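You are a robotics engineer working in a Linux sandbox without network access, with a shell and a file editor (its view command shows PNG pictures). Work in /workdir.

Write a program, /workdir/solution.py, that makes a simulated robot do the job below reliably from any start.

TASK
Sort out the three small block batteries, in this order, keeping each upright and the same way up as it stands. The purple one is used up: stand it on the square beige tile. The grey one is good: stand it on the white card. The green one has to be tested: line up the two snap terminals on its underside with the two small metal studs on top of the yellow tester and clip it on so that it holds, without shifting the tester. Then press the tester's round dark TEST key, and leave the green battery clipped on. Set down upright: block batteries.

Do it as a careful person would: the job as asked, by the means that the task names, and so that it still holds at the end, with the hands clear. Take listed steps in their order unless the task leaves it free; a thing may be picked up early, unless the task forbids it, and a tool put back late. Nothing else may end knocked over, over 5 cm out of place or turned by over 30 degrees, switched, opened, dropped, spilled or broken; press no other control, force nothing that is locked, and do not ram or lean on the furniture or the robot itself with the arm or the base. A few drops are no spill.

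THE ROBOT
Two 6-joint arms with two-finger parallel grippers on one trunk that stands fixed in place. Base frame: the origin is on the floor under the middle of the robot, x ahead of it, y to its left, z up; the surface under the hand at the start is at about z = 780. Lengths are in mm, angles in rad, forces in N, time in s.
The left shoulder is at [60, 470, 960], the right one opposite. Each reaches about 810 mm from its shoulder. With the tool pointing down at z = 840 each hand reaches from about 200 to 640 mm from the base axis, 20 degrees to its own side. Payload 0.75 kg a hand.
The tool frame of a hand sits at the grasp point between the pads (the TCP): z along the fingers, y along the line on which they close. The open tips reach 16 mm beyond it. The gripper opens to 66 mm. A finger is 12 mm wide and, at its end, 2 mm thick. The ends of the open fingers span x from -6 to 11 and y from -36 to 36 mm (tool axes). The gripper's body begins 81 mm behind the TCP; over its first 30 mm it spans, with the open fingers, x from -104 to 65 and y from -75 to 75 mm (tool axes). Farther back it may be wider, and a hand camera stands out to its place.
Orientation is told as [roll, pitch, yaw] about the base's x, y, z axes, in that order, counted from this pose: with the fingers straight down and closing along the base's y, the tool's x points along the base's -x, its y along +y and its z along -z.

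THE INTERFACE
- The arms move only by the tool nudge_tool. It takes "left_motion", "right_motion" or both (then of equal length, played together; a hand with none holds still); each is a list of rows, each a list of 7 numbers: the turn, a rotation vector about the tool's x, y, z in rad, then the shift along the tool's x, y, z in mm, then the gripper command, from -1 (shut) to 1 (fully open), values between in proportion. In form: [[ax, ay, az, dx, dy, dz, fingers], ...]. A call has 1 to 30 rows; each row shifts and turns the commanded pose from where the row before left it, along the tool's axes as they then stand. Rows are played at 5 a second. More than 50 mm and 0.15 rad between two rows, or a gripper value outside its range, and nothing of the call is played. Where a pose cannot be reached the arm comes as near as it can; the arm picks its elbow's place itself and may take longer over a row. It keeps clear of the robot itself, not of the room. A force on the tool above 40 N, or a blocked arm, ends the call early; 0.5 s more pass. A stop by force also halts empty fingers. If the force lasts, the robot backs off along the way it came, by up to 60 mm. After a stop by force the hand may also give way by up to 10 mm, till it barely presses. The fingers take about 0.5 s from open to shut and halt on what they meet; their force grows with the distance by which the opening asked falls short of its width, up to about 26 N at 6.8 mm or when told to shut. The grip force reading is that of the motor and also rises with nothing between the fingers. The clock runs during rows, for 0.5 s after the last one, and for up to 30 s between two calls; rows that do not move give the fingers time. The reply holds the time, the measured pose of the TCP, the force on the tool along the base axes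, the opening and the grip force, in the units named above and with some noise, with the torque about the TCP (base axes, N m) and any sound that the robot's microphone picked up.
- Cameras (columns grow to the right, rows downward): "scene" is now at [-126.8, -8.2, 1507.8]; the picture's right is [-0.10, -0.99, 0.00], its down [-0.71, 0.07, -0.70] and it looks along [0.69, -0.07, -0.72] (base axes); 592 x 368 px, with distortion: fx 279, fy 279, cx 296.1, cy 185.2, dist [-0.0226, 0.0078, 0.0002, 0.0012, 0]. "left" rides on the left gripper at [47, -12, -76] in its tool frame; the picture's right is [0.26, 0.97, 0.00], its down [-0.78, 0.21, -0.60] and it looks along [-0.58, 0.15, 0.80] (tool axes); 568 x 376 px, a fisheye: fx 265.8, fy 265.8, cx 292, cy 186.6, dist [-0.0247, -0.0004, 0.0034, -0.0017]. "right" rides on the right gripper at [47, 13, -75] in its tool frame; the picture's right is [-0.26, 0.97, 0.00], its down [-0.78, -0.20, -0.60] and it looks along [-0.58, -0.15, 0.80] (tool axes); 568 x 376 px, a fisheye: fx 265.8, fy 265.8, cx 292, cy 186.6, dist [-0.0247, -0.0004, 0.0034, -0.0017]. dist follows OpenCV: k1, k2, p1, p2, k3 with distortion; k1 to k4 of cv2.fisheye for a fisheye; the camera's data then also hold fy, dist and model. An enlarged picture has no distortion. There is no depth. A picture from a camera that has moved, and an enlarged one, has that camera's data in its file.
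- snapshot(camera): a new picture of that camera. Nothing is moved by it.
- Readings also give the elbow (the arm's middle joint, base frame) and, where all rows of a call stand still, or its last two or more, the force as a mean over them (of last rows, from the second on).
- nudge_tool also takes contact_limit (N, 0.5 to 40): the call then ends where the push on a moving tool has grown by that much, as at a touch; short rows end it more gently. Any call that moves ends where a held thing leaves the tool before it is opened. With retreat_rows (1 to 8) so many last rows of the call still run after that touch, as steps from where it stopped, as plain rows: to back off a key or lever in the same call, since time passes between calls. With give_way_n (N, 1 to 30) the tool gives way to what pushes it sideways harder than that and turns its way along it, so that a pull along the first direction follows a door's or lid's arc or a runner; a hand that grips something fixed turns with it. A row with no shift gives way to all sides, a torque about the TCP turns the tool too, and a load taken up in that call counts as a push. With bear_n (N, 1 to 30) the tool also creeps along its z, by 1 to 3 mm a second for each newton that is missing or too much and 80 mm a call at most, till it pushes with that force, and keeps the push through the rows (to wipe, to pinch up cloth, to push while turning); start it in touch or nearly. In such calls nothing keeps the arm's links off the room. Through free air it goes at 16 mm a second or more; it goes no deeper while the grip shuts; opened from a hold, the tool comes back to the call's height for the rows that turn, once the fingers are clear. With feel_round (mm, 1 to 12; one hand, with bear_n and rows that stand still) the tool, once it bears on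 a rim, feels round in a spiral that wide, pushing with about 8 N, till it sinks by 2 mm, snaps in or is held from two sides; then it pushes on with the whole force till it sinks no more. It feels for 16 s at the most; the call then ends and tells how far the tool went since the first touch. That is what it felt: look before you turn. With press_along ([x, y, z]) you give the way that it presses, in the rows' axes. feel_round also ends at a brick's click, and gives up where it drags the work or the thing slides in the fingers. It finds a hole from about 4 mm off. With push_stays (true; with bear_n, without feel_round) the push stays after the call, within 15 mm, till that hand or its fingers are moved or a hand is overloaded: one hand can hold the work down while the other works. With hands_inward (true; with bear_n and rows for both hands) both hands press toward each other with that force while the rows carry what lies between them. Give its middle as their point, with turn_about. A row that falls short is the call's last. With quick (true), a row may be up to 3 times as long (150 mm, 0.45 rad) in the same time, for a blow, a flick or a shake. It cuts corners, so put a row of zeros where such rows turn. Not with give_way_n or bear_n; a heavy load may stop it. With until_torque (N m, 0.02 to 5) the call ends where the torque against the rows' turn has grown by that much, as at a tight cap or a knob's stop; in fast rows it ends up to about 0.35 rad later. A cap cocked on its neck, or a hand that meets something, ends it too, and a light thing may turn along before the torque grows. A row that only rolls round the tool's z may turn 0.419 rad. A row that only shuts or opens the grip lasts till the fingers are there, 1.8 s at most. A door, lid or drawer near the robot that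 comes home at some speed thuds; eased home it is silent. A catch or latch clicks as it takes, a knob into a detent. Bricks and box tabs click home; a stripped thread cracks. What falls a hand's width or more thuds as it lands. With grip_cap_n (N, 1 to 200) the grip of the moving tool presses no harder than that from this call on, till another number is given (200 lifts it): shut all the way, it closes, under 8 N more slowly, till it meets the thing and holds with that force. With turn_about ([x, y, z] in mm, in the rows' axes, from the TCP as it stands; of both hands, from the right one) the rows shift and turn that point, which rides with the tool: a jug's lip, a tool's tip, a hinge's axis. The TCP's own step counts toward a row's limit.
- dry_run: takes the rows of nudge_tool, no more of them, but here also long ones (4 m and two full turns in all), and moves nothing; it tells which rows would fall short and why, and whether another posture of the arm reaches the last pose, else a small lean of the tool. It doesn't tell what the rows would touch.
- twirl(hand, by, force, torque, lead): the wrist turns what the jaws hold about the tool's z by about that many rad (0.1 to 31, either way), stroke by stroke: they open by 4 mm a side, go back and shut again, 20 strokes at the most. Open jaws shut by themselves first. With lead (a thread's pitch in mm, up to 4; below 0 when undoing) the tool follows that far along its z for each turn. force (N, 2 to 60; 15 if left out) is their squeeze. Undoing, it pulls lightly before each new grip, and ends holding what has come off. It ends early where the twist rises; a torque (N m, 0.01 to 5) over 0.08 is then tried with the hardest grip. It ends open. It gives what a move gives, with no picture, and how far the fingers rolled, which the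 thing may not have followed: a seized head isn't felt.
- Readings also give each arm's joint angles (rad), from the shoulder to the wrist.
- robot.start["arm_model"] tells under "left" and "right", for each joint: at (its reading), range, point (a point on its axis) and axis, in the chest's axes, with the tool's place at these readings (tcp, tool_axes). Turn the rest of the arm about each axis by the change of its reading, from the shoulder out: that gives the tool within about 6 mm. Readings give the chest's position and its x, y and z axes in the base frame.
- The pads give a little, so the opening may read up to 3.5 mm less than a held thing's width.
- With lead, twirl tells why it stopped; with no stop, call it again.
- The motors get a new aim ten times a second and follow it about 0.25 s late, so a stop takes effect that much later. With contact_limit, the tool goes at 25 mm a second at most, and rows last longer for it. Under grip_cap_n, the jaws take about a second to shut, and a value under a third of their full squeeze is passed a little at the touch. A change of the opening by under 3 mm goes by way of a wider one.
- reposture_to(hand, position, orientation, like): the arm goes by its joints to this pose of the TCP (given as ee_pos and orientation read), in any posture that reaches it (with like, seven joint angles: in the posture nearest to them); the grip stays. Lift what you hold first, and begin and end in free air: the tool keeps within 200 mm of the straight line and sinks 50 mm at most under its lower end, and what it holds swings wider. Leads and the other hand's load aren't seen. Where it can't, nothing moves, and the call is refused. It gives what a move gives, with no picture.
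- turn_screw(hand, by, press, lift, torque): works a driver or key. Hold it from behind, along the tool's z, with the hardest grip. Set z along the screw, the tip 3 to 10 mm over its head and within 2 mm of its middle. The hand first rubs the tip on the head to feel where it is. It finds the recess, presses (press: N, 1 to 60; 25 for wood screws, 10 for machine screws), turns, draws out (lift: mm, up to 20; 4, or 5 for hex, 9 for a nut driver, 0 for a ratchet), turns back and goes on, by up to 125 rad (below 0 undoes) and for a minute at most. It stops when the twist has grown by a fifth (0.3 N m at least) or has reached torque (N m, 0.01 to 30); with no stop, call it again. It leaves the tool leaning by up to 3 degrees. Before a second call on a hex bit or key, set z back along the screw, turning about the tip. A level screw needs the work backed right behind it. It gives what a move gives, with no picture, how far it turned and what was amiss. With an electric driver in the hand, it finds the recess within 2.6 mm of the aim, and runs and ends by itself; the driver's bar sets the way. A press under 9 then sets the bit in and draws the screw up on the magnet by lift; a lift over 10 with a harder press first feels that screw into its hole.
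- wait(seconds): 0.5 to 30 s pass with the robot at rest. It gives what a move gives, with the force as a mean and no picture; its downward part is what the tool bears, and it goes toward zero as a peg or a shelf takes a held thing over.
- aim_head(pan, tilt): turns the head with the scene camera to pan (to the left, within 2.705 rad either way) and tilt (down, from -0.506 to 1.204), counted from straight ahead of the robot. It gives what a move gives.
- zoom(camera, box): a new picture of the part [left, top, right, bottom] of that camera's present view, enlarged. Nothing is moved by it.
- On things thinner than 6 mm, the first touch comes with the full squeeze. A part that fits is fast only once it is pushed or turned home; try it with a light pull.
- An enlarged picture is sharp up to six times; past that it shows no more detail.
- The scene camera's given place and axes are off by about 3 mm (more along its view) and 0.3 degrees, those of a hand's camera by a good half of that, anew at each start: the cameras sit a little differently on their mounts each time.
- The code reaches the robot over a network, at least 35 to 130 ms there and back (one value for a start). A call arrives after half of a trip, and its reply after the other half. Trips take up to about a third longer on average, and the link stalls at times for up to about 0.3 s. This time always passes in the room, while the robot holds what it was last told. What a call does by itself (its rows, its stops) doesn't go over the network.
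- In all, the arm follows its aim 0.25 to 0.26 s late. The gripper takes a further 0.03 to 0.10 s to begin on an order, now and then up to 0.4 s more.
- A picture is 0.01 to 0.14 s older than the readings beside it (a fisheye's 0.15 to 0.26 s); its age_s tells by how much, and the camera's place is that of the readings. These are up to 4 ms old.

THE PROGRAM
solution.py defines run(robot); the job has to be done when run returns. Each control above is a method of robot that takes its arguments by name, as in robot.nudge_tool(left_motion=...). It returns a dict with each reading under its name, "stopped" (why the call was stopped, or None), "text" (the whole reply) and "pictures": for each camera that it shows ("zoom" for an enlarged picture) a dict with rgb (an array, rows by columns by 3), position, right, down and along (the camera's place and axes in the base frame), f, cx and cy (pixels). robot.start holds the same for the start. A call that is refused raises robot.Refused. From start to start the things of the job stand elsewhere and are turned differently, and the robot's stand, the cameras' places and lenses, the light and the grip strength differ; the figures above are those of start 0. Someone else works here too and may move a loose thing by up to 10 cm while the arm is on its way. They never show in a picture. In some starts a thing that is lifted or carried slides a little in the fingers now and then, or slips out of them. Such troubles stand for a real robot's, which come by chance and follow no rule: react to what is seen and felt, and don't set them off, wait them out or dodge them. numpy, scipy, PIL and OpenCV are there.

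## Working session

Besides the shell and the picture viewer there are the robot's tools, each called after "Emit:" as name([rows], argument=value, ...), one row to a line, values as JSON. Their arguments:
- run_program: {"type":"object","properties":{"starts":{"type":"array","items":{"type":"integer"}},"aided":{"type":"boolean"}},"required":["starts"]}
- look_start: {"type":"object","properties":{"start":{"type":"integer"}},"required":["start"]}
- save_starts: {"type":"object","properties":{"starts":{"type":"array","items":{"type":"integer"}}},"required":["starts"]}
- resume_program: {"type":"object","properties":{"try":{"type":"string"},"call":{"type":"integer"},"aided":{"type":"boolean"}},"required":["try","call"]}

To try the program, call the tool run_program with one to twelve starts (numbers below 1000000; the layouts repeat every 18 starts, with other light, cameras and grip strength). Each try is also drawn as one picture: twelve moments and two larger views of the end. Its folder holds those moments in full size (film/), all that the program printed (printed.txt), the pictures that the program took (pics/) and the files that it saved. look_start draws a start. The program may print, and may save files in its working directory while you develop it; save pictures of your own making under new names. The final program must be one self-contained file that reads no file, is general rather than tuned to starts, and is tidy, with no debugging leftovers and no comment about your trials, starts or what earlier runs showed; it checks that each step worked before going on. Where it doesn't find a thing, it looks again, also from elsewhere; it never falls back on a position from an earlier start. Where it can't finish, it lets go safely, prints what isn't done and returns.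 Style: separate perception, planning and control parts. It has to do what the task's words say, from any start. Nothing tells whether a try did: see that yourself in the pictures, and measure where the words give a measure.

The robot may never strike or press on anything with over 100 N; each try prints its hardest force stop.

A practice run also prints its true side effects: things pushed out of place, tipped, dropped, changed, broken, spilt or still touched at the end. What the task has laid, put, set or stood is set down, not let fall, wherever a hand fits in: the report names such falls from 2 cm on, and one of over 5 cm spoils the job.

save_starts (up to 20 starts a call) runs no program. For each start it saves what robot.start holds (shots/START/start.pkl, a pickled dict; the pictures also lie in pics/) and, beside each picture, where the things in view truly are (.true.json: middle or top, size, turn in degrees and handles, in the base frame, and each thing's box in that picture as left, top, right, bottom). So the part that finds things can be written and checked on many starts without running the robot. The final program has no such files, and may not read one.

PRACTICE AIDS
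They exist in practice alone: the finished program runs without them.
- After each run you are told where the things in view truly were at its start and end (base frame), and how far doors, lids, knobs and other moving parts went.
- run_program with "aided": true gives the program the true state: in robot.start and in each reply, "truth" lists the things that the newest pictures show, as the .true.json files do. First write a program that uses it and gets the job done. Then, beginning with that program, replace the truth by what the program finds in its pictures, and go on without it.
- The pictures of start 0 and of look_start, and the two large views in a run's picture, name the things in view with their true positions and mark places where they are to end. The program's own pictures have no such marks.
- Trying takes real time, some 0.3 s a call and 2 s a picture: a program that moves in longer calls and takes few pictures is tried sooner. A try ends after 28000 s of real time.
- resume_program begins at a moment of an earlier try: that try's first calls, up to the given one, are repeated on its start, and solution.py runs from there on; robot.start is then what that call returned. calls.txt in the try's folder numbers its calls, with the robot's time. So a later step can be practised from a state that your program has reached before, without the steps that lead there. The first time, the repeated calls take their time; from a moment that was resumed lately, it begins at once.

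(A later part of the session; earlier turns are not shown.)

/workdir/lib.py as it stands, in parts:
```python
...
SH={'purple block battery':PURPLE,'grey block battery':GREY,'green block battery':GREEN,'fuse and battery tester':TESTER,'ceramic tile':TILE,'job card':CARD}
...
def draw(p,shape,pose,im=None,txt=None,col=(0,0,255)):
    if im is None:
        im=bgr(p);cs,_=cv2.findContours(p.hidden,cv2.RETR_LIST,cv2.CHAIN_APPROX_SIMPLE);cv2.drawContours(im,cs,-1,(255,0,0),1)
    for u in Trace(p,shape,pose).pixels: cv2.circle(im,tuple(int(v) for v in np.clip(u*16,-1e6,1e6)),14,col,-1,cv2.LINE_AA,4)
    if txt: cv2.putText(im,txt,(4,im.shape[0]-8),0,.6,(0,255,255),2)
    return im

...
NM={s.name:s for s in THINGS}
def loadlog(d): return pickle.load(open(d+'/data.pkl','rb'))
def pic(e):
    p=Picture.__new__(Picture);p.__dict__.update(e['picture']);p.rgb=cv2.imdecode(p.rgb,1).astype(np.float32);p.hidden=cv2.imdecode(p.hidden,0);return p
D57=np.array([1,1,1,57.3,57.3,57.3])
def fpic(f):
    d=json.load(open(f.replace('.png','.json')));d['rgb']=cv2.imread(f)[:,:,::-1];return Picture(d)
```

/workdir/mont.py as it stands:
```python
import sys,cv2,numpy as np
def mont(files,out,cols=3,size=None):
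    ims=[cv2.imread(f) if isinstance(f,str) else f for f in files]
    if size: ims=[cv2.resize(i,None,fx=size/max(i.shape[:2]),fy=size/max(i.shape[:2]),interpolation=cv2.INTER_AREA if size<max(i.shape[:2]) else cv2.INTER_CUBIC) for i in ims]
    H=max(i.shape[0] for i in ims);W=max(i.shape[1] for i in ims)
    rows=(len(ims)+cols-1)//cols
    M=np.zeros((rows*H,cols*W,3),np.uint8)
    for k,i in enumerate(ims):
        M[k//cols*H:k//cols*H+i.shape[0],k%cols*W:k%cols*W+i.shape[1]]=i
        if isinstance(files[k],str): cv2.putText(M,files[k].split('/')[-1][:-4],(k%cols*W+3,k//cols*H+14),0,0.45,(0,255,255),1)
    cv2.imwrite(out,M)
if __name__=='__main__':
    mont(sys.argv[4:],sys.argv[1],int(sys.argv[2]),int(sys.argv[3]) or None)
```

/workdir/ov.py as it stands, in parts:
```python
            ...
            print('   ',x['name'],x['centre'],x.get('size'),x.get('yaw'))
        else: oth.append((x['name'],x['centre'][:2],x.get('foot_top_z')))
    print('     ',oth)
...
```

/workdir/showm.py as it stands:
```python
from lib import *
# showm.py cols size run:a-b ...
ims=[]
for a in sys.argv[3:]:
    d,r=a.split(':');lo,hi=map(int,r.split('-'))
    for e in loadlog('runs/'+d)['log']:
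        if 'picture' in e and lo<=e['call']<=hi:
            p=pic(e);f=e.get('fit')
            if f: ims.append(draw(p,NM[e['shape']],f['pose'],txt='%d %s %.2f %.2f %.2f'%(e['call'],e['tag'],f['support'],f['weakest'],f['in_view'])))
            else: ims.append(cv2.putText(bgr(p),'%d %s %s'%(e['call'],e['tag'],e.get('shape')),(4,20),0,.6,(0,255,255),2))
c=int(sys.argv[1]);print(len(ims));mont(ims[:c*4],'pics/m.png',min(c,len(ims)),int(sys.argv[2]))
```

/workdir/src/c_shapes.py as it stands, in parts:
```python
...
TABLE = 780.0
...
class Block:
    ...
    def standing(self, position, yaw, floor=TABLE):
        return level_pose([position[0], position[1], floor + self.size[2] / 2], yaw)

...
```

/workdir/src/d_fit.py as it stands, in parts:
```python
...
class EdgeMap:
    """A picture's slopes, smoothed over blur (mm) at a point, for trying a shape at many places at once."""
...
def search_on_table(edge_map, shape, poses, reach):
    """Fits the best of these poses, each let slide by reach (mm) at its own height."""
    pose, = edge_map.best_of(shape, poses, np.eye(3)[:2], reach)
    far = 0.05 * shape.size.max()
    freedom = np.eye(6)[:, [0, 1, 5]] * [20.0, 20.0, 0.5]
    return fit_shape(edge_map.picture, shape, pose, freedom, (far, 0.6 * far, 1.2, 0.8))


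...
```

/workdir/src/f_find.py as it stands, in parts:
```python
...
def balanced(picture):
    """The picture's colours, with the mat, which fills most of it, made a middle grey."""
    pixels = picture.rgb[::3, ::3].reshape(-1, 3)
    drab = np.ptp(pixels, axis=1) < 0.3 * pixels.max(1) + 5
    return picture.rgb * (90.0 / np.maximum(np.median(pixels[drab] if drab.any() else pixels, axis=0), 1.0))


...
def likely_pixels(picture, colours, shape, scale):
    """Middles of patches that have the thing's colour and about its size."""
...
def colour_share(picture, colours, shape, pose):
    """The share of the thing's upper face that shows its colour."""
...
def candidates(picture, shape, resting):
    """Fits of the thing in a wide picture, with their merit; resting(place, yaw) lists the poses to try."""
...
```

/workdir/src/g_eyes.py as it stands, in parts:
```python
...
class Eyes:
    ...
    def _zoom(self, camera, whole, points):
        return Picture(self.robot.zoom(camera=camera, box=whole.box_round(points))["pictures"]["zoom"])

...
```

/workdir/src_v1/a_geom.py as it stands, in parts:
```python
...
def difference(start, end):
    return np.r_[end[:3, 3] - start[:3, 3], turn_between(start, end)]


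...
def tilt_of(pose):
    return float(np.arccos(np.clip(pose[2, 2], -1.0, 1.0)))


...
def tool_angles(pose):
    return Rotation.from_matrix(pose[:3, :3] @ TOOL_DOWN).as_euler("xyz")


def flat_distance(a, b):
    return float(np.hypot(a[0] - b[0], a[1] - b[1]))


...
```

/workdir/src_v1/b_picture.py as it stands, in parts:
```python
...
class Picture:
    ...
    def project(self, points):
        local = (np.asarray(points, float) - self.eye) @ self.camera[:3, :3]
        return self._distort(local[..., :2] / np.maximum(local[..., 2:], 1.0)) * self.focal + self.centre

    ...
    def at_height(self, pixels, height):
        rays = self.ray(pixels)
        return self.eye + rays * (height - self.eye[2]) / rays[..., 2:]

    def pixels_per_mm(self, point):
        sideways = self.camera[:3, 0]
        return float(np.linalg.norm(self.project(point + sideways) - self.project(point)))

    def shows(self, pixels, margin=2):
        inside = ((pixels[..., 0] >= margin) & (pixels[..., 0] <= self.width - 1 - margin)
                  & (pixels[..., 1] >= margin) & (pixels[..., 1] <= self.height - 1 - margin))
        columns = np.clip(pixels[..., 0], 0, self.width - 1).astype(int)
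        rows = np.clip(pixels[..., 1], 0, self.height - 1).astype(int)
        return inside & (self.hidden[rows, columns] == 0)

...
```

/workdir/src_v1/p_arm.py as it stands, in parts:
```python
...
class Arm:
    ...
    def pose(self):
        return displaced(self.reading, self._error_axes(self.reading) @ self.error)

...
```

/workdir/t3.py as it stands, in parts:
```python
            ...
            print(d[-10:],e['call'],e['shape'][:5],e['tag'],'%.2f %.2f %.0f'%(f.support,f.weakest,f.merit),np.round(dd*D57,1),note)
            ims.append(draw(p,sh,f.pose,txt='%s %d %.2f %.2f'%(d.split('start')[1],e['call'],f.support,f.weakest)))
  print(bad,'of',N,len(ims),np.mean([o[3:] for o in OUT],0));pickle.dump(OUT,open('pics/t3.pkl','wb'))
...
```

Emit:
run_program(starts=[7,11,12,13,15,16,17,18,19,20], aided=true)

```text
start 7: the program ran to its end; ended at 192 s after 190 calls; force stops 0; side effects: none; picture: runs/013_start7/film.png
truly, at the start (base frame, mm): purple block battery middle [397.0, 72.0, 803.0], turned 141.0 degrees; ceramic tile middle [468.0, 245.0, 784.0], turned 170.0 degrees; grey block battery middle [549.0, -184.0, 803.0], turned -116.0 degrees; job card middle [468.0, -457.0, 780.0], turned 123.0 degrees; fuse and battery tester middle [462.0, -37.0, 795.0], turned -32.0 degrees; test key middle [492.0, -30.0, 806.0], slid to -0.0 (shut 0.0, open 2.0); green block battery middle [510.0, -210.0, 803.0], turned 180.0 degrees; sleeved earth link middle [651.0, 13.0, 783.0], turned -161.0 degrees; spare heat sink middle [630.0, 210.0, 791.0], turned -90.0 degrees; tuner board middle [670.0, 96.0, 786.0], turned 180.0 degrees; thermal paste tin middle [615.0, 295.0, 789.0], turned 180.0 degrees; relay board middle [680.0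, -290.0, 788.0], turned 166.0 degrees; solder reel middle [744.0, -10.0, 813.0], turned 180.0 degrees
truly, at the end (base frame, mm): purple block battery middle [469.0, 244.0, 811.0], turned 140.0 degrees; ceramic tile middle [468.0, 245.0, 784.0], turned 170.0 degrees; grey block battery middle [468.0, -457.0, 804.0], turned -179.0 degrees; job card middle [468.0, -457.0, 780.0], turned 123.0 degrees; fuse and battery tester middle [462.0, -37.0, 795.0], turned -32.0 degrees; test key middle [492.0, -30.0, 806.0], slid to -0.0 (shut 0.0, open 2.0); bass speaker box middle [660.0, -688.0, 814.0], turned 180.0 degrees; button board middle [680.0, 580.0, 786.0], turned -163.0 degrees; cord cover plate middle [722.0, -517.0, 818.0], turned 164.0 degrees
truly, parts that move: test key slides from 0 (shut) to 2 (open) mm: -0 at the start, -0 to 1.5 on the way, -0 at the end; board holder jaw slides from 0 (shut) to 22 (open) mm: -0 at the start, -0 to -0 on the way, -0 at the end
  clip [146] [ 0.2  0.1 -0.2  0.4  0.1 -0. ] 0.0 heard: snap
  key [179] [ 0.2  0.5 -2.9  0.2 -0.3  0.1] None heard: clickheard: click
The job is done.

start 11: the program ran to its end; ended at 195 s after 189 calls; force stops 0; side effects: none; picture: runs/013_start11/film.png
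truly, at the start (base frame, mm): purple block battery middle [417.0, 172.0, 803.0], turned 9.0 degrees; ceramic tile middle [399.0, 269.0, 784.0], turned 122.0 degrees; grey block battery middle [476.0, -214.0, 803.0], turned 33.0 degrees; job card middle [308.0, -254.0, 780.0], turned 103.0 degrees; fuse and battery tester middle [358.0, -20.0, 795.0], turned 73.0 degrees; test key middle [343.0, 7.0, 806.0], slid to -0.0 (shut 0.0, open 2.0); green block battery middle [460.0, -160.0, 803.0], turned 180.0 degrees; spare heat sink middle [580.0, 260.0, 791.0], turned -90.0 degrees; sleeved earth link middle [601.0, 63.0, 783.0], turned -161.0 degrees; tuner board middle [620.0, 146.0, 786.0], turned 180.0 degrees; thermal paste tin middle [565.0, 345.0, 789.0], turned 180.0 degrees; relay board middle [630.0, -240.0, 788.0], turned 166.0 degrees
truly, at the end (base frame, mm): purple block battery middle [399.0, 269.0, 811.0], turned 60.0 degrees; ceramic tile middle [399.0, 269.0, 784.0], turned 122.0 degrees; grey block battery middle [308.0, -254.0, 804.0], turned 121.0 degrees; job card middle [308.0, -254.0, 780.0], turned 103.0 degrees; fuse and battery tester middle [358.0, -20.0, 795.0], turned 73.0 degrees; test key middle [343.0, 7.0, 806.0], slid to -0.0 (shut 0.0, open 2.0); bass speaker box middle [610.0, -638.0, 814.0], turned 180.0 degrees; button board middle [630.0, 630.0, 786.0], turned -163.0 degrees; paste spreader middle [600.0, 430.0, 784.0], turned 156.0 degrees; thermal paste tin middle [565.0, 345.0, 789.0], turned 180.0 degrees; cord cover plate middle [672.0, -467.0, 818.0], turned 164.0 degrees; ink pad middle [690.0, 730.0, 785.0], turned -167.0 degrees; flux brush middle [405.0, -990.0, 786.0], turned 180.0 degrees
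truly, parts that move: test key slides from 0 (shut) to 2 (open) mm: -0 at the start, -0 to 1.5 on the way, -0 at the end; board holder jaw slides from 0 (shut) to 22 (open) mm: -0 at the start, -0 to -0 on the way, -0 at the end
 slid [33] [-1.3 -0.3 15.9 -0.3  4.8  0.2]
 slid [125] [ 1.2 -0.6 11.   0.1 -1.  -0.1]
  clip [147] [ 0.3  0.6  2.1  0.6 -0.3  0.4] 0.0 heard: snap
  key [178] [ 0.5 -0.4 -1.3 -0.4  0.4  0.4] None heard: click
The job is done.

start 12: the program ran to its end; ended at 176 s after 187 calls; force stops 0; side effects: none; picture: runs/013_start12/film.png
truly, at the start (base frame, mm): purple block battery middle [442.0, 225.0, 803.0], turned 70.0 degrees; ceramic tile middle [338.0, 298.0, 784.0], turned 67.0 degrees; grey block battery middle [423.0, -254.0, 803.0], turned -102.0 degrees; job card middle [352.0, -345.0, 780.0], turned 132.0 degrees; fuse and battery tester middle [370.0, 25.0, 795.0], turned 86.0 degrees; test key middle [349.0, 48.0, 806.0], slid to -0.0 (shut 0.0, open 2.0); green block battery middle [460.0, -160.0, 803.0], turned 180.0 degrees; spare 2 A fuse middle [560.0, -155.0, 783.0], turned 144.0 degrees; spare 5 A fuse middle [600.0, -155.0, 783.0], turned -160.0 degrees; relay board middle [630.0, -240.0, 788.0], turned 166.0 degrees; sleeved earth link middle [601.0, 63.0, 783.0], turned -161.0 degrees; brass wool pot middle [710.0, -50.0, 800.0], turned 180.0 degrees; board holder jaw middle [770.0, -179.0, 822.0], slid to -0.0 (shut 0.0, open 22.0)
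truly, at the end (base frame, mm): purple block battery middle [339.0, 297.0, 811.0], turned 60.0 degrees; ceramic tile middle [338.0, 298.0, 784.0], turned 67.0 degrees; grey block battery middle [351.0, -345.0, 804.0], turned -80.0 degrees; job card middle [352.0, -345.0, 780.0], turned 132.0 degrees; fuse and battery tester middle [371.0, 25.0, 795.0], turned 86.0 degrees; test key middle [350.0, 48.0, 806.0], slid to -0.0 (shut 0.0, open 2.0); bass speaker box middle [610.0, -638.0, 814.0], turned 180.0 degrees; button board middle [630.0, 630.0, 786.0], turned -163.0 degrees; speaker lead plug middle [554.0, -844.0, 810.0], turned 180.0 degrees; cord cover plate middle [672.0, -467.0, 818.0], turned 164.0 degrees; paste spreader middle [600.0, 430.0, 784.0], turned 156.0 degrees; thermal paste tin middle [565.0, 345.0, 789.0], turned 180.0 degrees; ink pad middle [690.0, 730.0, 785.0], turned -167.0 degrees
truly, parts that move: test key slides from 0 (shut) to 2 (open) mm: -0 at the start, -0 to 1.5 on the way, -0 at the end; board holder jaw slides from 0 (shut) to 22 (open) mm: -0 at the start, -0 to -0 on the way, -0 at the end
  clip [144] [ 0.5  0.2 -0.1 -0.1 -0.1 -0.2] 0.0 heard: snap
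  key [176] [-0.8  0.8 -2.   0.1 -0.1  0.1] None heard: click
The job is done.

start 13: the program ran to its end; ended at 202 s after 193 calls; force stops 0; side effects: none; picture: runs/013_start13/film.png
truly, at the start (base frame, mm): purple block battery middle [498.0, 119.0, 803.0], turned 56.0 degrees; ceramic tile middle [348.0, 208.0, 784.0], turned -81.0 degrees; grey block battery middle [508.0, -167.0, 803.0], turned 60.0 degrees; job card middle [423.0, -290.0, 780.0], turned 17.0 degrees; fuse and battery tester middle [379.0, -89.0, 795.0], turned -113.0 degrees; test key middle [391.0, -118.0, 806.0], slid to -0.0 (shut 0.0, open 2.0); green block battery middle [460.0, -210.0, 803.0], turned 180.0 degrees; spare 2 A fuse middle [560.0, -205.0, 783.0], turned 144.0 degrees; spare 5 A fuse middle [600.0, -205.0, 783.0], turned -160.0 degrees; relay board middle [630.0, -290.0, 788.0], turned 166.0 degrees; spare heat sink middle [580.0, 210.0, 791.0], turned -90.0 degrees; sleeved earth link middle [601.0, 13.0, 783.0], turned -161.0 degrees; cord cover plate middle [672.0, -517.0, 818.0], turned 164.0 degrees; mains connector middle [703.0, -468.0, 808.0], turned 180.0 degrees; tuner board middle [620.0, 96.0, 786.0], turned 180.0 degrees; thermal paste tin middle [565.0, 295.0, 789.0], turned 180.0 degrees
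truly, at the end (base frame, mm): purple block battery middle [349.0, 207.0, 811.0], turned 60.0 degrees; ceramic tile middle [348.0, 208.0, 784.0], turned -81.0 degrees; grey block battery middle [421.0, -291.0, 804.0], turned 40.0 degrees; job card middle [423.0, -290.0, 780.0], turned 17.0 degrees; fuse and battery tester middle [379.0, -89.0, 795.0], turned -113.0 degrees; test key middle [391.0, -118.0, 806.0], slid to -0.0 (shut 0.0, open 2.0); bass speaker box middle [610.0, -688.0, 814.0], turned 180.0 degrees; button board middle [630.0, 580.0, 786.0], turned -163.0 degrees; cord cover plate middle [672.0, -517.0, 818.0], turned 164.0 degrees; paste spreader middle [600.0, 380.0, 784.0], turned 156.0 degrees; speaker lead plug middle [554.0, -894.0, 810.0], turned 180.0 degrees; ink pad middle [690.0, 680.0, 785.0], turned -167.0 degrees; thermal paste tin middle [565.0, 295.0, 789.0], turned 180.0 degrees
truly, parts that move: test key slides from 0 (shut) to 2 (open) mm: -0 at the start, -0 to 1.5 on the way, -0 at the end; board holder jaw slides from 0 (shut) to 22 (open) mm: -0 at the start, -0 to -0 on the way, -0 at the end
 slid [78] [-1.1  0.1 13.9 -0.1  0.8  0. ]
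  clip [147] [-0.7 -0.  -1.2  0.1  0.2 -0.1] 0.0 heard: snap
  key [182] [ 0.3  0.2 -1.8  0.3  0.1 -0.1] None heard: click
The job is done.

start 15: the program ran to its end; ended at 205 s after 214 calls; force stops 0; side effects: none; picture: runs/013_start15/film.png
truly, at the start (base frame, mm): purple block battery middle [507.0, 53.0, 803.0], turned -161.0 degrees; ceramic tile middle [442.0, 239.0, 784.0], turned 112.0 degrees; grey block battery middle [390.0, -288.0, 803.0], turned -45.0 degrees; job card middle [384.0, -468.0, 780.0], turned 170.0 degrees; fuse and battery tester middle [427.0, -99.0, 795.0], turned 94.0 degrees; test key middle [404.0, -79.0, 806.0], slid to -0.0 (shut 0.0, open 2.0); green block battery middle [460.0, -210.0, 803.0], turned 180.0 degrees; sleeved earth link middle [601.0, 13.0, 783.0], turned -161.0 degrees; spare heat sink middle [580.0, 210.0, 791.0], turned -90.0 degrees; tuner board middle [620.0, 96.0, 786.0], turned 180.0 degrees; relay board middle [630.0, -290.0, 788.0], turned 166.0 degrees; thermal paste tin middle [565.0, 295.0, 789.0], turned 180.0 degrees; solder reel middle [694.0, -10.0, 813.0], turned 180.0 degrees; cord cover plate middle [672.0, -517.0, 818.0], turned 164.0 degrees; mains connector middle [703.0, -468.0, 808.0], turned 180.0 degrees; brass wool pot middle [710.0, -100.0, 800.0], turned 180.0 degrees
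truly, at the end (base frame, mm): purple block battery middle [445.0, 238.0, 811.0], turned -120.0 degrees; ceramic tile middle [442.0, 239.0, 784.0], turned 112.0 degrees; grey block battery middle [384.0, -467.0, 804.0], turned -80.0 degrees; job card middle [384.0, -468.0, 780.0], turned 170.0 degrees; fuse and battery tester middle [428.0, -99.0, 795.0], turned 94.0 degrees; test key middle [404.0, -78.0, 806.0], slid to -0.0 (shut 0.0, open 2.0); bass speaker box middle [610.0, -688.0, 814.0], turned 180.0 degrees; button board middle [630.0, 580.0, 786.0], turned -163.0 degrees; cord cover plate middle [672.0, -517.0, 818.0], turned 164.0 degrees; paste spreader middle [600.0, 380.0, 784.0], turned 156.0 degrees; speaker lead plug middle [554.0, -894.0, 810.0], turned 180.0 degrees; ink pad middle [690.0, 680.0, 785.0], turned -167.0 degrees; mains connector middle [703.0, -468.0, 808.0], turned 180.0 degrees; thermal paste tin middle [565.0, 295.0, 789.0], turned 180.0 degrees
truly, parts that move: test key slides from 0 (shut) to 2 (open) mm: -0 at the start, -0 to 1.5 on the way, -0 at the end; board holder jaw slides from 0 (shut) to 22 (open) mm: -0 at the start, -0 to -0 on the way, -0 at the end
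Trying again: the grey battery is not found.
 slid [99] [ 0.6  0.3  5.5 -0.1  7.2  0.1]
  clip [167] [ 0.5  0.4  0.4  0.  -0.3  0.1] 0.0 heard: snap
  key [203] [ 0.2 -0.6 -4.6 -0.2 -0.3 -0.4] None heard: click
The job is done.

start 16: the program ran to its end; ended at 192 s after 191 calls; force stops 0; side effects: none; picture: runs/013_start16/film.png
truly, at the start (base frame, mm): purple block battery middle [389.0, 111.0, 803.0], turned 54.0 degrees; ceramic tile middle [456.0, 293.0, 784.0], turned -167.0 degrees; grey block battery middle [503.0, -289.0, 803.0], turned 109.0 degrees; job card middle [397.0, -410.0, 780.0], turned 41.0 degrees; fuse and battery tester middle [462.0, -62.0, 795.0], turned 36.0 degrees; green block battery middle [460.0, -160.0, 803.0], turned -180.0 degrees; sleeved earth link middle [601.0, 63.0, 783.0], turned -161.0 degrees; spare 2 A fuse middle [560.0, -155.0, 783.0], turned 144.0 degrees; spare heat sink middle [580.0, 260.0, 791.0], turned -90.0 degrees; tuner board middle [620.0, 146.0, 786.0], turned -180.0 degrees; spare 5 A fuse middle [600.0, -155.0, 783.0], turned -160.0 degrees; relay board middle [630.0, -240.0, 788.0], turned 166.0 degrees; thermal paste tin middle [565.0, 345.0, 789.0], turned -180.0 degrees; solder reel middle [694.0, 40.0, 813.0], turned -180.0 degrees; brass wool pot middle [710.0, -50.0, 800.0], turned -180.0 degrees; cord cover plate middle [672.0, -466.0, 818.0], turned 164.0 degrees
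truly, at the end (base frame, mm): purple block battery middle [457.0, 291.0, 811.0], turned 60.0 degrees; ceramic tile middle [456.0, 293.0, 784.0], turned -167.0 degrees; grey block battery middle [396.0, -411.0, 804.0], turned 100.0 degrees; job card middle [397.0, -410.0, 780.0], turned 41.0 degrees; fuse and battery tester middle [462.0, -62.0, 795.0], turned 36.0 degrees; test key middle [467.0, -31.0, 806.0], slid to -0.0 (shut 0.0, open 2.0); bass speaker box middle [610.0, -638.0, 814.0], turned 180.0 degrees; button board middle [630.0, 630.0, 786.0], turned -163.0 degrees; paste spreader middle [600.0, 430.0, 784.0], turned 156.0 degrees; cord cover plate middle [672.0, -466.0, 818.0], turned 164.0 degrees; thermal paste tin middle [565.0, 345.0, 789.0], turned -180.0 degrees; sleeved mains lead middle [688.0, -445.0, 826.0]; ink pad middle [690.0, 730.0, 785.0], turned -167.0 degrees
truly, parts that move: test key slides from 0 (shut) to 2 (open) mm: -0 at the start, -0 to 1.5 on the way, -0 at the end; board holder jaw slides from 0 (shut) to 22 (open) mm: -0 at the start, -0 to -0 on the way, -0 at the end; television power key slides from 0 (shut) to 2 (open) mm: -0 at the start, -0 to -0 on the way, -0 at the end
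  clip [147] [-0.   0.6 -2.4  0.1  0.4  0.1] 0.0 heard: snap
  key [180] [ 0.4  0.  -2.6 -0.1 -0.5  0. ] None heard: click
The job is done.

start 17: the program ran to its end; ended at 188 s after 188 calls; force stops 0; side effects: none; picture: runs/013_start17/film.png
truly, at the start (base frame, mm): purple block battery middle [488.0, 247.0, 803.0], turned 128.0 degrees; ceramic tile middle [382.0, 212.0, 784.0], turned 171.0 degrees; grey block battery middle [414.0, -203.0, 803.0], turned 4.0 degrees; job card middle [372.0, -274.0, 780.0], turned -28.0 degrees; fuse and battery tester middle [453.0, -11.0, 795.0], turned -86.0 degrees; test key middle [477.0, -31.0, 806.0], slid to -0.0 (shut 0.0, open 2.0); green block battery middle [460.0, -110.0, 803.0], turned -180.0 degrees; relay board middle [630.0, -190.0, 788.0], turned 166.0 degrees; sleeved earth link middle [601.0, 113.0, 783.0], turned -161.0 degrees
truly, at the end (base frame, mm): purple block battery middle [383.0, 212.0, 811.0], turned 140.0 degrees; ceramic tile middle [382.0, 212.0, 784.0], turned 171.0 degrees; grey block battery middle [373.0, -276.0, 804.0], turned -40.0 degrees; job card middle [372.0, -274.0, 780.0], turned -28.0 degrees; fuse and battery tester middle [453.0, -11.0, 795.0], turned -86.0 degrees; test key middle [477.0, -31.0, 806.0], slid to -0.0 (shut 0.0, open 2.0); bass speaker box middle [610.0, -588.0, 814.0], turned 180.0 degrees; paste spreader middle [600.0, 480.0, 784.0], turned 156.0 degrees; thermal paste tin middle [565.0, 395.0, 789.0], turned -180.0 degrees; button board middle [630.0, 680.0, 786.0], turned -163.0 degrees; flux brush middle [405.0, -939.0, 786.0], turned 180.0 degrees; cord cover plate middle [672.0, -416.0, 818.0], turned 164.0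 degrees; spare heat sink middle [580.0, 310.0, 791.0], turned -90.0 degrees
truly, parts that move: test key slides from 0 (shut) to 2 (open) mm: -0 at the start, -0 to 1.5 on the way, -0 at the end; board holder jaw slides from 0 (shut) to 22 (open) mm: -0 at the start, -0 to -0 on the way, -0 at the end
 slid [124] [  6.5  -0.3   7.7  -0.1 -19.5  -0. ]
  clip [145] [ 0.1  0.1  0.7  1.1 -1.4  0.6] 0.0 heard: snap
  key [177] [ 0.5  0.1 -0.1  0.4 -0.1  0.1] None heard: click
The job is done.

start 18: the program ran to its end; ended at 189 s after 209 calls; force stops 0; side effects: none; picture: runs/013_start18/film.png
truly, at the start (base frame, mm): purple block battery middle [443.0, 288.0, 803.0], turned -97.0 degrees; ceramic tile middle [310.0, 207.0, 784.0], turned 115.0 degrees; grey block battery middle [432.0, -216.0, 803.0], turned -76.0 degrees; job card middle [356.0, -297.0, 780.0], turned 100.0 degrees; fuse and battery tester middle [435.0, -1.0, 795.0], turned 72.0 degrees; test key middle [421.0, 27.0, 806.0], slid to -0.0 (shut 0.0, open 2.0); green block battery middle [460.0, -160.0, 803.0], turned 180.0 degrees; spare heat sink middle [580.0, 260.0, 791.0], turned -90.0 degrees; sleeved earth link middle [601.0, 63.0, 783.0], turned -161.0 degrees; tuner board middle [620.0, 146.0, 786.0], turned 180.0 degrees; thermal paste tin middle [565.0, 345.0, 789.0], turned 180.0 degrees; solder reel middle [694.0, 40.0, 813.0], turned 180.0 degrees; relay board middle [630.0, -240.0, 788.0], turned 166.0 degrees
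truly, at the end (base frame, mm): purple block battery middle [306.0, 203.0, 811.0], turned -121.0 degrees; ceramic tile middle [311.0, 207.0, 784.0], turned 115.0 degrees; grey block battery middle [353.0, -296.0, 804.0], turned -59.0 degrees; job card middle [356.0, -297.0, 780.0], turned 100.0 degrees; fuse and battery tester middle [435.0, -2.0, 795.0], turned 72.0 degrees; test key middle [421.0, 26.0, 806.0], slid to -0.0 (shut 0.0, open 2.0); bass speaker box middle [610.0, -638.0, 814.0], turned 180.0 degrees; button board middle [630.0, 630.0, 786.0], turned -163.0 degrees; paste spreader middle [600.0, 430.0, 784.0], turned 156.0 degrees; cord cover plate middle [672.0, -467.0, 818.0], turned 164.0 degrees; thermal paste tin middle [565.0, 345.0, 789.0], turned 180.0 degrees; ink pad middle [690.0, 730.0, 785.0], turned -167.0 degrees; flux brush middle [405.0, -990.0, 786.0], turned 180.0 degrees
truly, parts that move: test key slides from 0 (shut) to 2 (open) mm: -0 at the start, -0 to 1.5 on the way, -0 at the end; board holder jaw slides from 0 (shut) to 22 (open) mm: -0 at the start, -0 to -0 on the way, -0 at the end
 slid [36] [-0.9  0.6 20.6 -0.4 18.2  0.3]
 slid [84] [-3.9 -0.4  5.6  0.   7.7 -0.1]
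  clip [159] [-0.3  0.1  2.7  0.   0.1  0.3] 0.0 heard: snap
  key [194] [-0.3 -0.  -1.3 -0.2 -0.2 -0.4] None heard: click
The job is done.

start 19: the program ran to its end; ended at 190 s after 192 calls; force stops 0; side effects: none; picture: runs/013_start19/film.png
truly, at the start (base frame, mm): purple block battery middle [340.0, 185.0, 803.0], turned -52.0 degrees; ceramic tile middle [391.0, 300.0, 784.0], turned -42.0 degrees; grey block battery middle [328.0, -145.0, 803.0], turned 67.0 degrees; job card middle [304.0, -257.0, 780.0], turned -130.0 degrees; fuse and battery tester middle [397.0, -3.0, 795.0], turned 163.0 degrees; test key middle [370.0, -18.0, 806.0], slid to -0.0 (shut 0.0, open 2.0); green block battery middle [410.0, -110.0, 803.0], turned -180.0 degrees; sleeved earth link middle [551.0, 113.0, 783.0], turned -161.0 degrees; spare 2 A fuse middle [510.0, -105.0, 783.0], turned 144.0 degrees; spare heat sink middle [530.0, 310.0, 791.0], turned -90.0 degrees; tuner board middle [570.0, 196.0, 786.0], turned -180.0 degrees; spare 5 A fuse middle [550.0, -105.0, 783.0], turned -160.0 degrees; relay board middle [580.0, -190.0, 788.0], turned 166.0 degrees; solder reel middle [644.0, 90.0, 813.0], turned -180.0 degrees; thermal paste tin middle [515.0, 395.0, 789.0], turned -180.0 degrees; brass wool pot middle [660.0, 0.0, 800.0], turned -180.0 degrees
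truly, at the end (base frame, mm): purple block battery middle [392.0, 300.0, 811.0], turned -40.0 degrees; ceramic tile middle [391.0, 300.0, 784.0], turned -42.0 degrees; grey block battery middle [304.0, -257.0, 804.0], turned 60.0 degrees; job card middle [304.0, -257.0, 780.0], turned -130.0 degrees; fuse and battery tester middle [397.0, -3.0, 795.0], turned 163.0 degrees; test key middle [370.0, -18.0, 806.0], slid to -0.0 (shut 0.0, open 2.0); bass speaker box middle [560.0, -588.0, 814.0], turned 180.0 degrees; paste spreader middle [550.0, 480.0, 784.0], turned 156.0 degrees; thermal paste tin middle [515.0, 395.0, 789.0], turned -180.0 degrees; button board middle [580.0, 680.0, 786.0], turned -163.0 degrees; cord cover plate middle [622.0, -416.0, 818.0], turned 164.0 degrees; flux brush middle [355.0, -939.0, 786.0], turned 180.0 degrees; spare heat sink middle [530.0, 310.0, 791.0], turned -90.0 degrees; backlight strip middle [655.0, 430.0, 787.0], turned -180.0 degrees; ink pad middle [640.0, 780.0, 785.0], turned -167.0 degrees
truly, parts that move: test key slides from 0 (shut) to 2 (open) mm: -0 at the start, -0 to 1.5 on the way, -0 at the end; board holder jaw slides from 0 (shut) to 22 (open) mm: -0 at the start, -0 to -0 on the way, -0 at the end
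  clip [147] [ 0.3  0.6 -0.3  0.3 -0.   0.2] 2.0 heard: snap
  key [181] [-0.8 -0.3 -6.6 -0.2 -0.2 -0.3] None heard: click
The job is done.

start 20: the program ran to its end; ended at 188 s after 208 calls; force stops 0; side effects: none; picture: runs/013_start20/film.png
truly, at the start (base frame, mm): purple block battery middle [419.0, 186.0, 803.0], turned 140.0 degrees; ceramic tile middle [273.0, 297.0, 784.0], turned 77.0 degrees; grey block battery middle [316.0, -255.0, 803.0], turned -66.0 degrees; job card middle [271.0, -361.0, 780.0], turned 148.0 degrees; fuse and battery tester middle [322.0, 49.0, 795.0], turned 8.0 degrees; test key middle [341.0, 74.0, 806.0], slid to -0.0 (shut 0.0, open 2.0); green block battery middle [410.0, -160.0, 803.0], turned 180.0 degrees; sleeved earth link middle [551.0, 63.0, 783.0], turned -161.0 degrees; spare heat sink middle [530.0, 260.0, 791.0], turned -90.0 degrees; tuner board middle [570.0, 146.0, 786.0], turned 180.0 degrees; thermal paste tin middle [515.0, 345.0, 789.0], turned 180.0 degrees; spare 2 A fuse middle [510.0, -155.0, 783.0], turned 144.0 degrees; solder reel middle [644.0, 40.0, 813.0], turned 180.0 degrees; relay board middle [580.0, -240.0, 788.0], turned 166.0 degrees; brass wool pot middle [660.0, -50.0, 800.0], turned 180.0 degrees; paste spreader middle [550.0, 430.0, 784.0], turned 156.0 degrees
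truly, at the end (base frame, mm): purple block battery middle [273.0, 296.0, 811.0], turned 140.0 degrees; ceramic tile middle [273.0, 297.0, 784.0], turned 77.0 degrees; grey block battery middle [271.0, -360.0, 804.0], turned -59.0 degrees; job card middle [271.0, -361.0, 780.0], turned 148.0 degrees; fuse and battery tester middle [322.0, 49.0, 795.0], turned 8.0 degrees; test key middle [341.0, 74.0, 806.0], slid to -0.0 (shut 0.0, open 2.0); bass speaker box middle [560.0, -638.0, 814.0], turned 180.0 degrees; button board middle [580.0, 630.0, 786.0], turned -163.0 degrees; speaker lead plug middle [504.0, -844.0, 810.0], turned 180.0 degrees; cord cover plate middle [622.0, -467.0, 818.0], turned 164.0 degrees; paste spreader middle [550.0, 430.0, 784.0], turned 156.0 degrees; thermal paste tin middle [515.0, 345.0, 789.0], turned 180.0 degrees; ink pad middle [640.0, 730.0, 785.0], turned -167.0 degrees; mains connector middle [653.0, -418.0, 808.0], turned 180.0 degrees; backlight strip middle [655.0, 380.0, 787.0], turned 180.0 degrees; flux brush middle [355.0, -990.0, 786.0], turned 180.0 degrees
truly, parts that move: test key slides from 0 (shut) to 2 (open) mm: -0 at the start, -0 to 1.5 on the way, -0 at the end; board holder jaw slides from 0 (shut) to 22 (open) mm: -0 at the start, -0 to -0 on the way, -0 at the end
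  clip [155] [ 0.5  1.  -1.3  0.2  0.1 -0.1] 0.0 heard: snap
  key [193] [ 0.4  0.2 -1.8 -0.8 -0.7 -0.1] None heard: click
The job is done.
```

```bash
cd /workdir && cat > slides.py <<'E'
from lib import *
np.set_printoptions(precision=1)
ims=[]
for d in sys.argv[1:]:
    L=loadlog(d)['log'];tr={};last={};pose=None;lp=None
    for e in L:
        if e['tag']=='send': pose=e['pose'];gap=e['gap']
        if e['tag']=='call' and e['truth']:
            tr={t['name']:t for t in e['truth']}
            for n,t in tr.items():
                if n in last and 'battery' not in n[-7:] and np.linalg.norm(np.subtract(t['centre'],last[n]))>3: print(d[-12:],e['call'],'MOVED',n,last[n],t['centre'])
                last[n]=t['centre']
        if e['tag']=='in_hand': lp=e
        if e['tag']=='held' and e['held'] is not None and np.abs(difference(e['before'],e['held'])*D57).max()>3.5:
            t=tr.get(e['shape'].replace(' ',' block '));est=pose@e['held']
            print(d[-12:],e['call'],e['shape'][:5],'lean %.0f gap %.1f'%(np.degrees(tool_angles(pose)[1]),gap),'slid',difference(e['before'],e['held'])*D57,'est',est[:3,3],'tilt %.0f'%np.degrees(tilt_of(est)),'true',t and (t['centre'],t['tilt'],t['foot_top_z']))
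            ims.append(draw(pic(lp),NM[e['shape']],lp['fit']['pose'],txt='%s %d %.2f'%(d.split('start')[1],e['call'],lp['fit']['support'])))
if ims: mont(ims[:12],'pics/m.png',min(6,len(ims)),320)
E
python3 slides.py runs/013* runs/012_start9; cp pics/m.png pics/m1.png; python3 showm.py 6 300 013_start15:1-75
```

```text
/013_start11 33 purpl lean -1 gap 15.9 slid [-1.3 -0.3 15.9 -0.3  4.8  0.2] est [399.7 264.  815.1] tilt 4 true ([401.0, 267.0, 816.0], 4, [792.0, 840.0])
/013_start11 125 green lean -1 gap 24.9 slid [ 1.2 -0.6 11.   0.1 -1.  -0.1] est [382.4 -35.9 837.7] tilt 1 true ([389.0, -30.0, 838.0], 1, [815.0, 861.0])
/013_start13 78 grey  lean -2 gap 25.0 slid [-1.1  0.1 13.9 -0.1  0.8  0. ] est [ 430.4 -292.2  809.9] tilt 0 true ([423.0, -289.0, 813.0], 2, [789.0, 836.0])
/013_start15 99 grey  lean -1 gap 15.8 slid [ 0.6  0.3  5.5 -0.1  7.2  0.1] est [ 385.8 -461.3  815.7] tilt 7 true ([385.0, -455.0, 815.0], 6, [791.0, 840.0])
/013_start17 124 green lean -26 gap 15.9 slid [  6.5  -0.3   7.7  -0.1 -19.6  -0. ] est [443.   12.5 837.7] tilt 20 true ([430.0, 17.0, 832.0], 16, [806.0, 857.0])
/013_start18 36 purpl lean 0 gap 15.8 slid [-0.9  0.6 20.6 -0.4 18.3  0.3] est [317.5 207.4 811.3] tilt 17 true ([315.0, 208.0, 814.0], 15, [788.0, 840.0])
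/013_start18 84 grey  lean -0 gap 15.8 slid [-3.9 -0.4  5.6  0.   7.8 -0.1] est [ 366.5 -296.8  817. ] tilt 7 true ([357.0, -296.0, 823.0], 2, [800.0, 846.0])
s/012_start9 36 purpl lean -19 gap 16.1 slid [  5.3  -0.6   9.8   0.4 -21.3   0.1] est [352.9 134.4 822.1] tilt 22 true ([350.0, 136.0, 821.0], 21, [794.0, 847.0])
27
```

View /workdir/pics/m1.png

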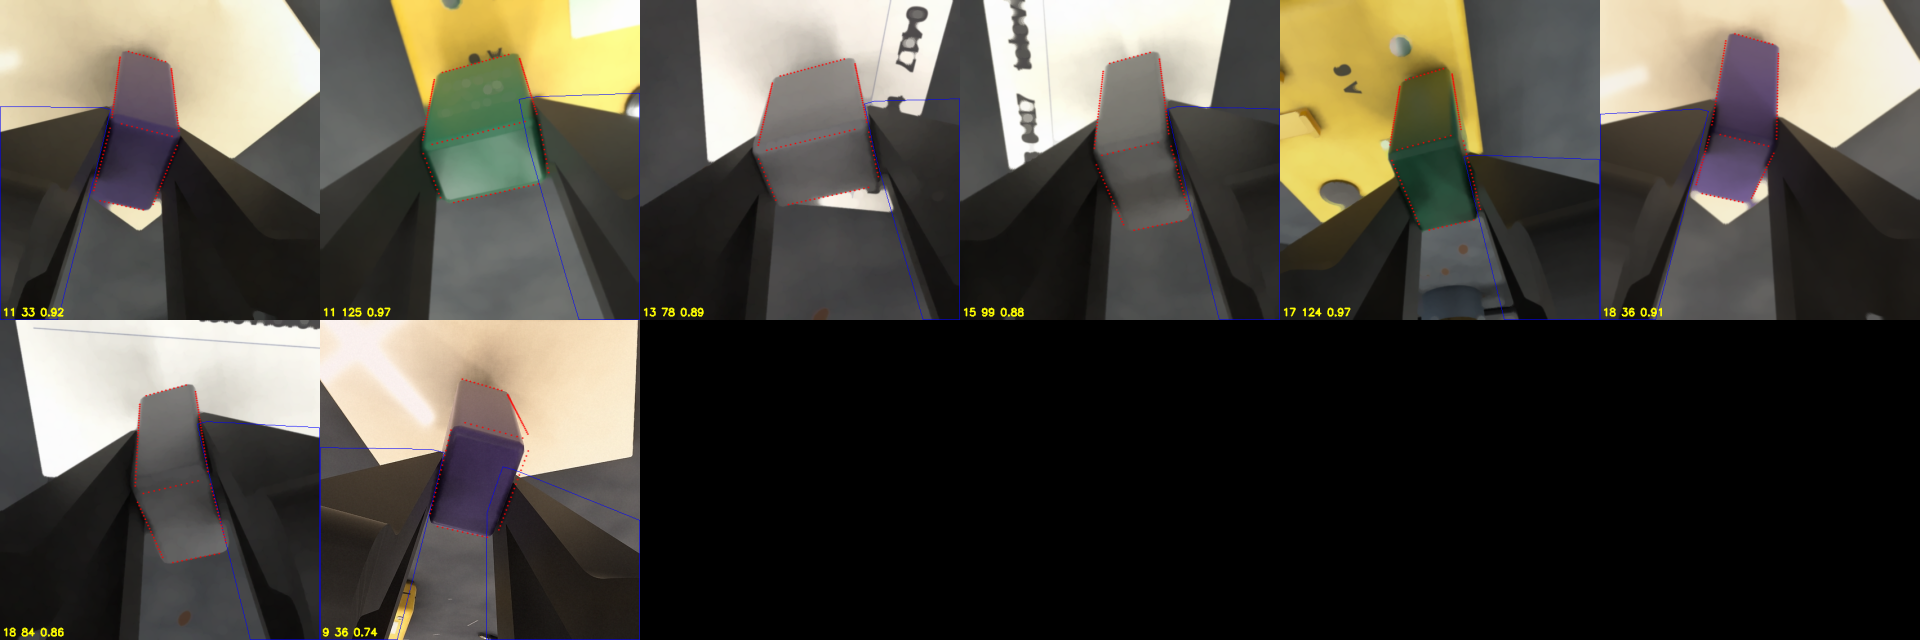

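View /workdir/pics/m.png

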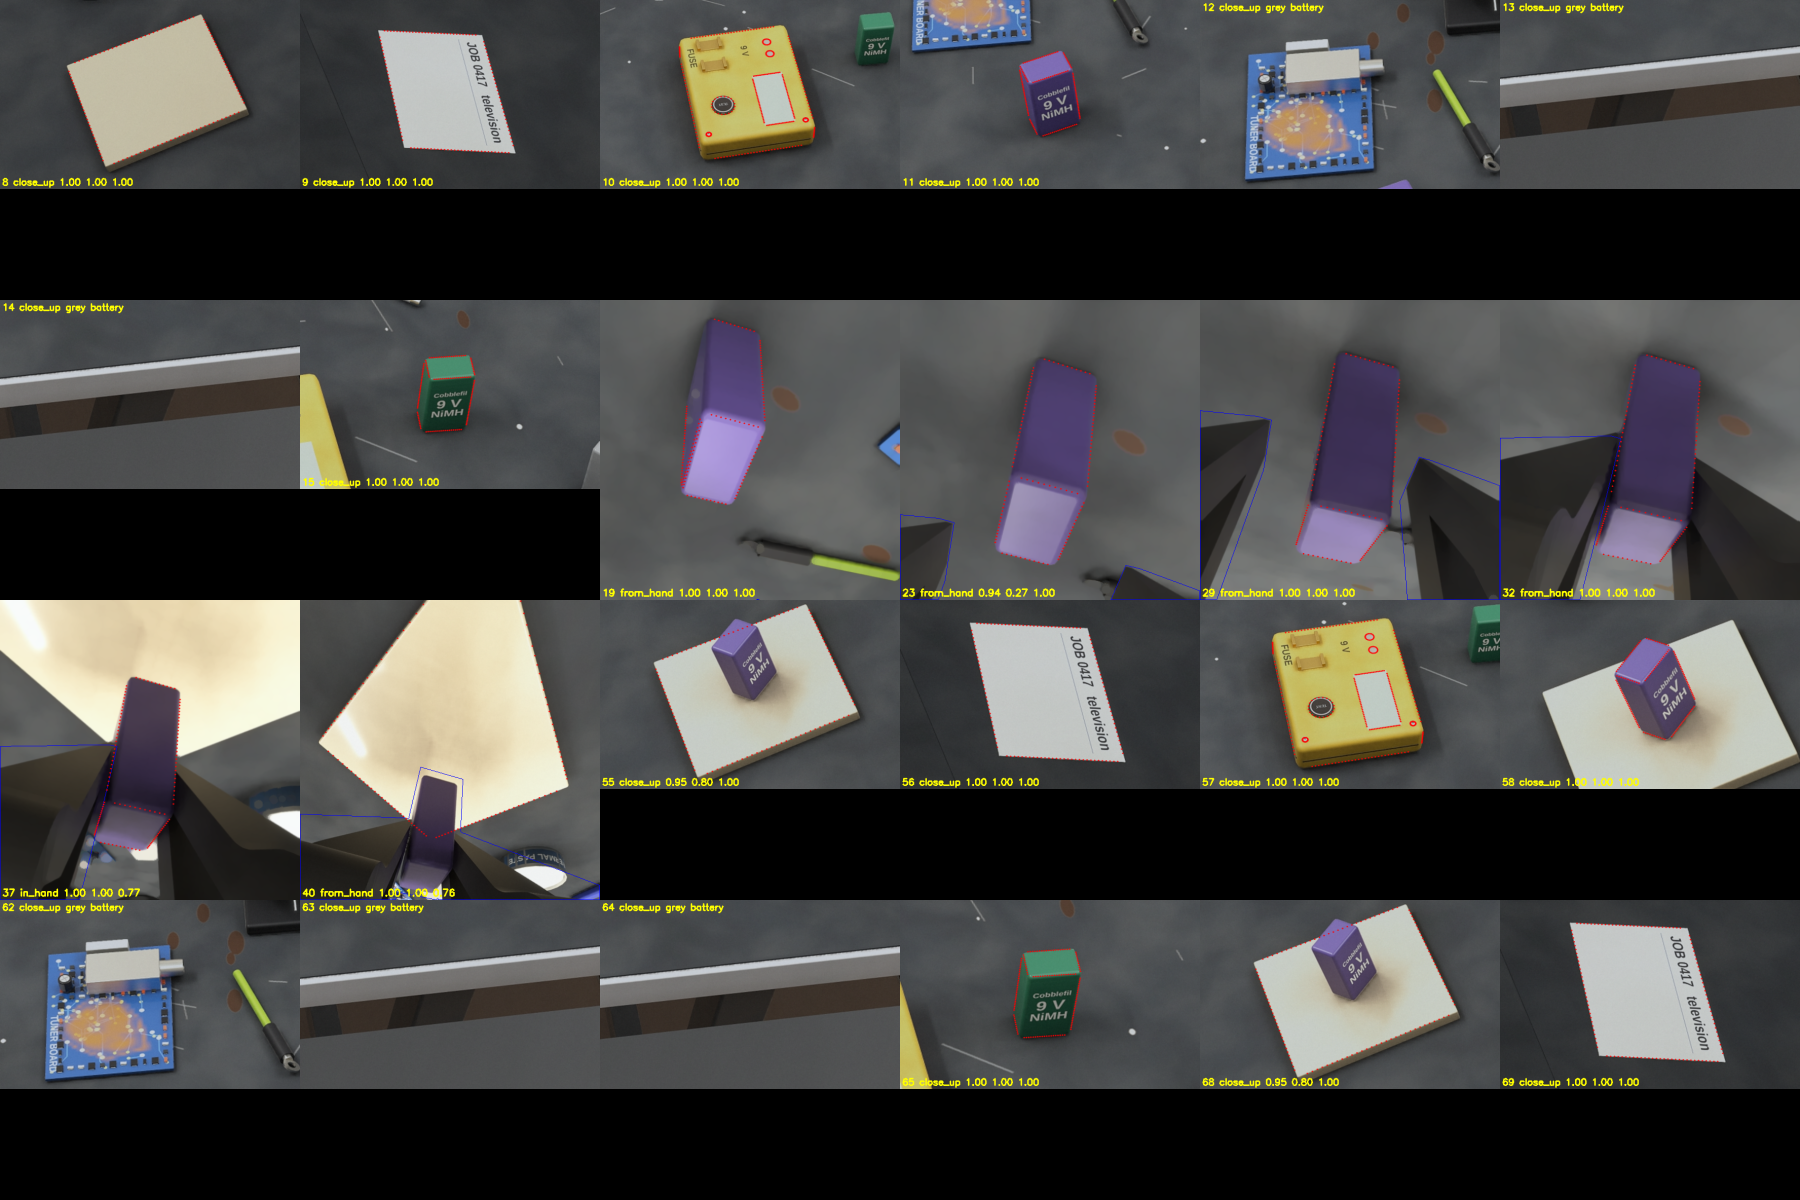

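```bash
cd /workdir && cat > t4.py <<'E'
from lib import *
import time
from multiprocessing import Pool
names=sys.argv[1].split(',')
def one(d):
    D=loadlog(d);T={t['name']:t for t in D['truth']};out=[]
    for e in D['log']:
        if e['tag']=='call' and e['call']<12 and e['truth']: T.update({t['name']:t for t in e['truth']})
    P=[fpic(f) for f in sorted(glob.glob(d+'/pics/*_zoom.png'))[:3]]
    for n,sh in SH.items():
        if not any(k in n for k in names): continue
        t=time.time()
        c=sorted([x for p in P for x in candidates(p,sh,lambda pl,y:[sh.standing(pl,y)])],key=lambda x:-x[0])
        ok=[flat_distance(f.pose[:3,3],T[n]['centre'])<14 for m,f in c]
        good=[m for (m,f),o in zip(c,ok) if o];bad=[(round(m,2),f.pose[:2,3].round()) for (m,f),o in zip(c,ok) if not o]
        if not good or good[0]<1.3 or (bad and bad[0][0]>good[0]-.2): out.append('%s %s good %s bad %s %.1fs'%(d[-11:],n[:6],np.round(good[:1],2),str([(float(m),tuple(map(int,p))) for m,p in bad[:2]]),time.time()-t))
    return out
if __name__=='__main__':
    cv2.setNumThreads(1)
    with Pool(2) as p:
        for o in p.imap(one,sys.argv[2:]):
            for l in o: print(l)
E
time OMP_NUM_THREADS=1 python3 t4.py grey,purple,green,tile,card,tester runs/011* runs/012_start{8,9,10} runs/013*
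```

```text
/011_start1 grey b good [1.22] bad [(0.8, (560, 174)), (0.69, (552, -399))] 3.4s
/011_start1 green  good [1.26] bad [] 0.7s
/011_start6 fuse a good [1.28] bad [] 0.5s
013_start11 purple good [1.14] bad [] 0.3s
013_start12 grey b good [1.19] bad [(0.83, (613, 129)), (0.76, (212, -168))] 3.3s
013_start15 grey b good [] bad [(0.88, (612, 77)), (0.71, (213, -209))] 3.5s
013_start17 green  good [1.14] bad [] 0.6s
013_start19 grey b good [1.27] bad [(0.77, (562, 179)), (0.73, (562, 179))] 3.1s
real	0m53.386s
user	1m40.013s
sys	0m1.265s
```

```bash
cd /workdir && cat > t5.py <<'E'
from lib import *
ims=[]
for d,n in (('013_start15','grey'),('013_start12','grey'),('011_start1','grey'),('013_start11','purple'),('013_start17','green')):
    d='runs/'+d;T={t['name']:t for t in loadlog(d)['truth']};n+=' block battery';sh=SH[n];t=T[n];pose=sh.standing(t['centre'],np.radians(t['yaw']))
    for p in [fpic(f) for f in sorted(glob.glob(d+'/pics/*_zoom.png'))[:3]]:
        u=p.project(pose[:3,3])
        if p.shows(u,20):
            mid=p.at_height([p.width/2,p.height/2],TABLE);sc=p.pixels_per_mm(mid);col=balanced(p)
            px=likely_pixels(p,col,sh,sc);k=np.linalg.norm(px-u,axis=1).argmin()
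            em=EdgeMap(p,mid,1.3);place=p.at_height(px[k],TABLE+30)
            f=search_on_table(em,sh,[sh.standing(place,y) for y in np.radians(np.arange(0,180,15))],20.)
            print(d,sc,p.rgb.shape,k,len(px),(px[k]-u)/sc,f.pose[:3,3]-t['centre'],f.support,f.weakest,f.merit,colour_share(p,col,sh,f.pose))
            x,y=u.astype(int);x=max(x,50);y=max(y,50)
            ims.append(cv2.resize(draw(p,sh,f.pose)[y-50:y+50,x-50:x+50],None,fx=3,fy=3))
mont(ims,'pics/m.png',6,300)
E
python3 t5.py
```

```text
runs/013_start15 1.040631625631363 (373, 592, 3) 6 14 [ 33.47 149.43] [-177.07    1.43   -0.15] 0.30666666666666664 0.0 0.8167504043910758 1.0
runs/013_start15 1.0574267738403478 (373, 592, 3) 2 14 [ 33.45 153.14] [-181.05   30.71   -0.15] 0.3235294117647059 0.0 3.419115493152192 0.8571428571428571
runs/013_start12 1.0391860106434478 (373, 592, 3) 7 14 [ -0.28 -15.36] [ 1.45  2.16 -0.15] 0.94 0.18181818181818182 71.1991243504996 1.0
runs/013_start12 1.0546080651108696 (373, 592, 3) 11 14 [ 75.85 178.11] [-214.78   -7.04   -0.15] 0.3333333333333333 0.0 3.6183754997370925 0.8979591836734694
runs/011_start1 1.040466761359255 (373, 592, 3) 2 14 [  0.97 -11.64] [-1.81  1.7  -0.15] 0.816793893129771 0.4666666666666667 53.64725627366125 1.0
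runs/011_start1 1.0571989180242554 (373, 592, 3) 5 14 [  1.03 -11.83] [-1.84  1.8  -0.15] 0.8473282442748091 0.5666666666666667 58.217877489455674 1.0
runs/013_start11 1.0173538732584007 (373, 592, 3) 0 1 [1.63 0.91] [-3.31 -2.64 -0.15] 0.8489208633093526 0.3 56.141228517984594 1.0
runs/013_start17 1.0398957589429187 (373, 592, 3) 0 4 [  0.14 -10.53] [ 1.21 -0.11 -0.15] 0.8489208633093526 0.3 53.196756575830406 1.0
```

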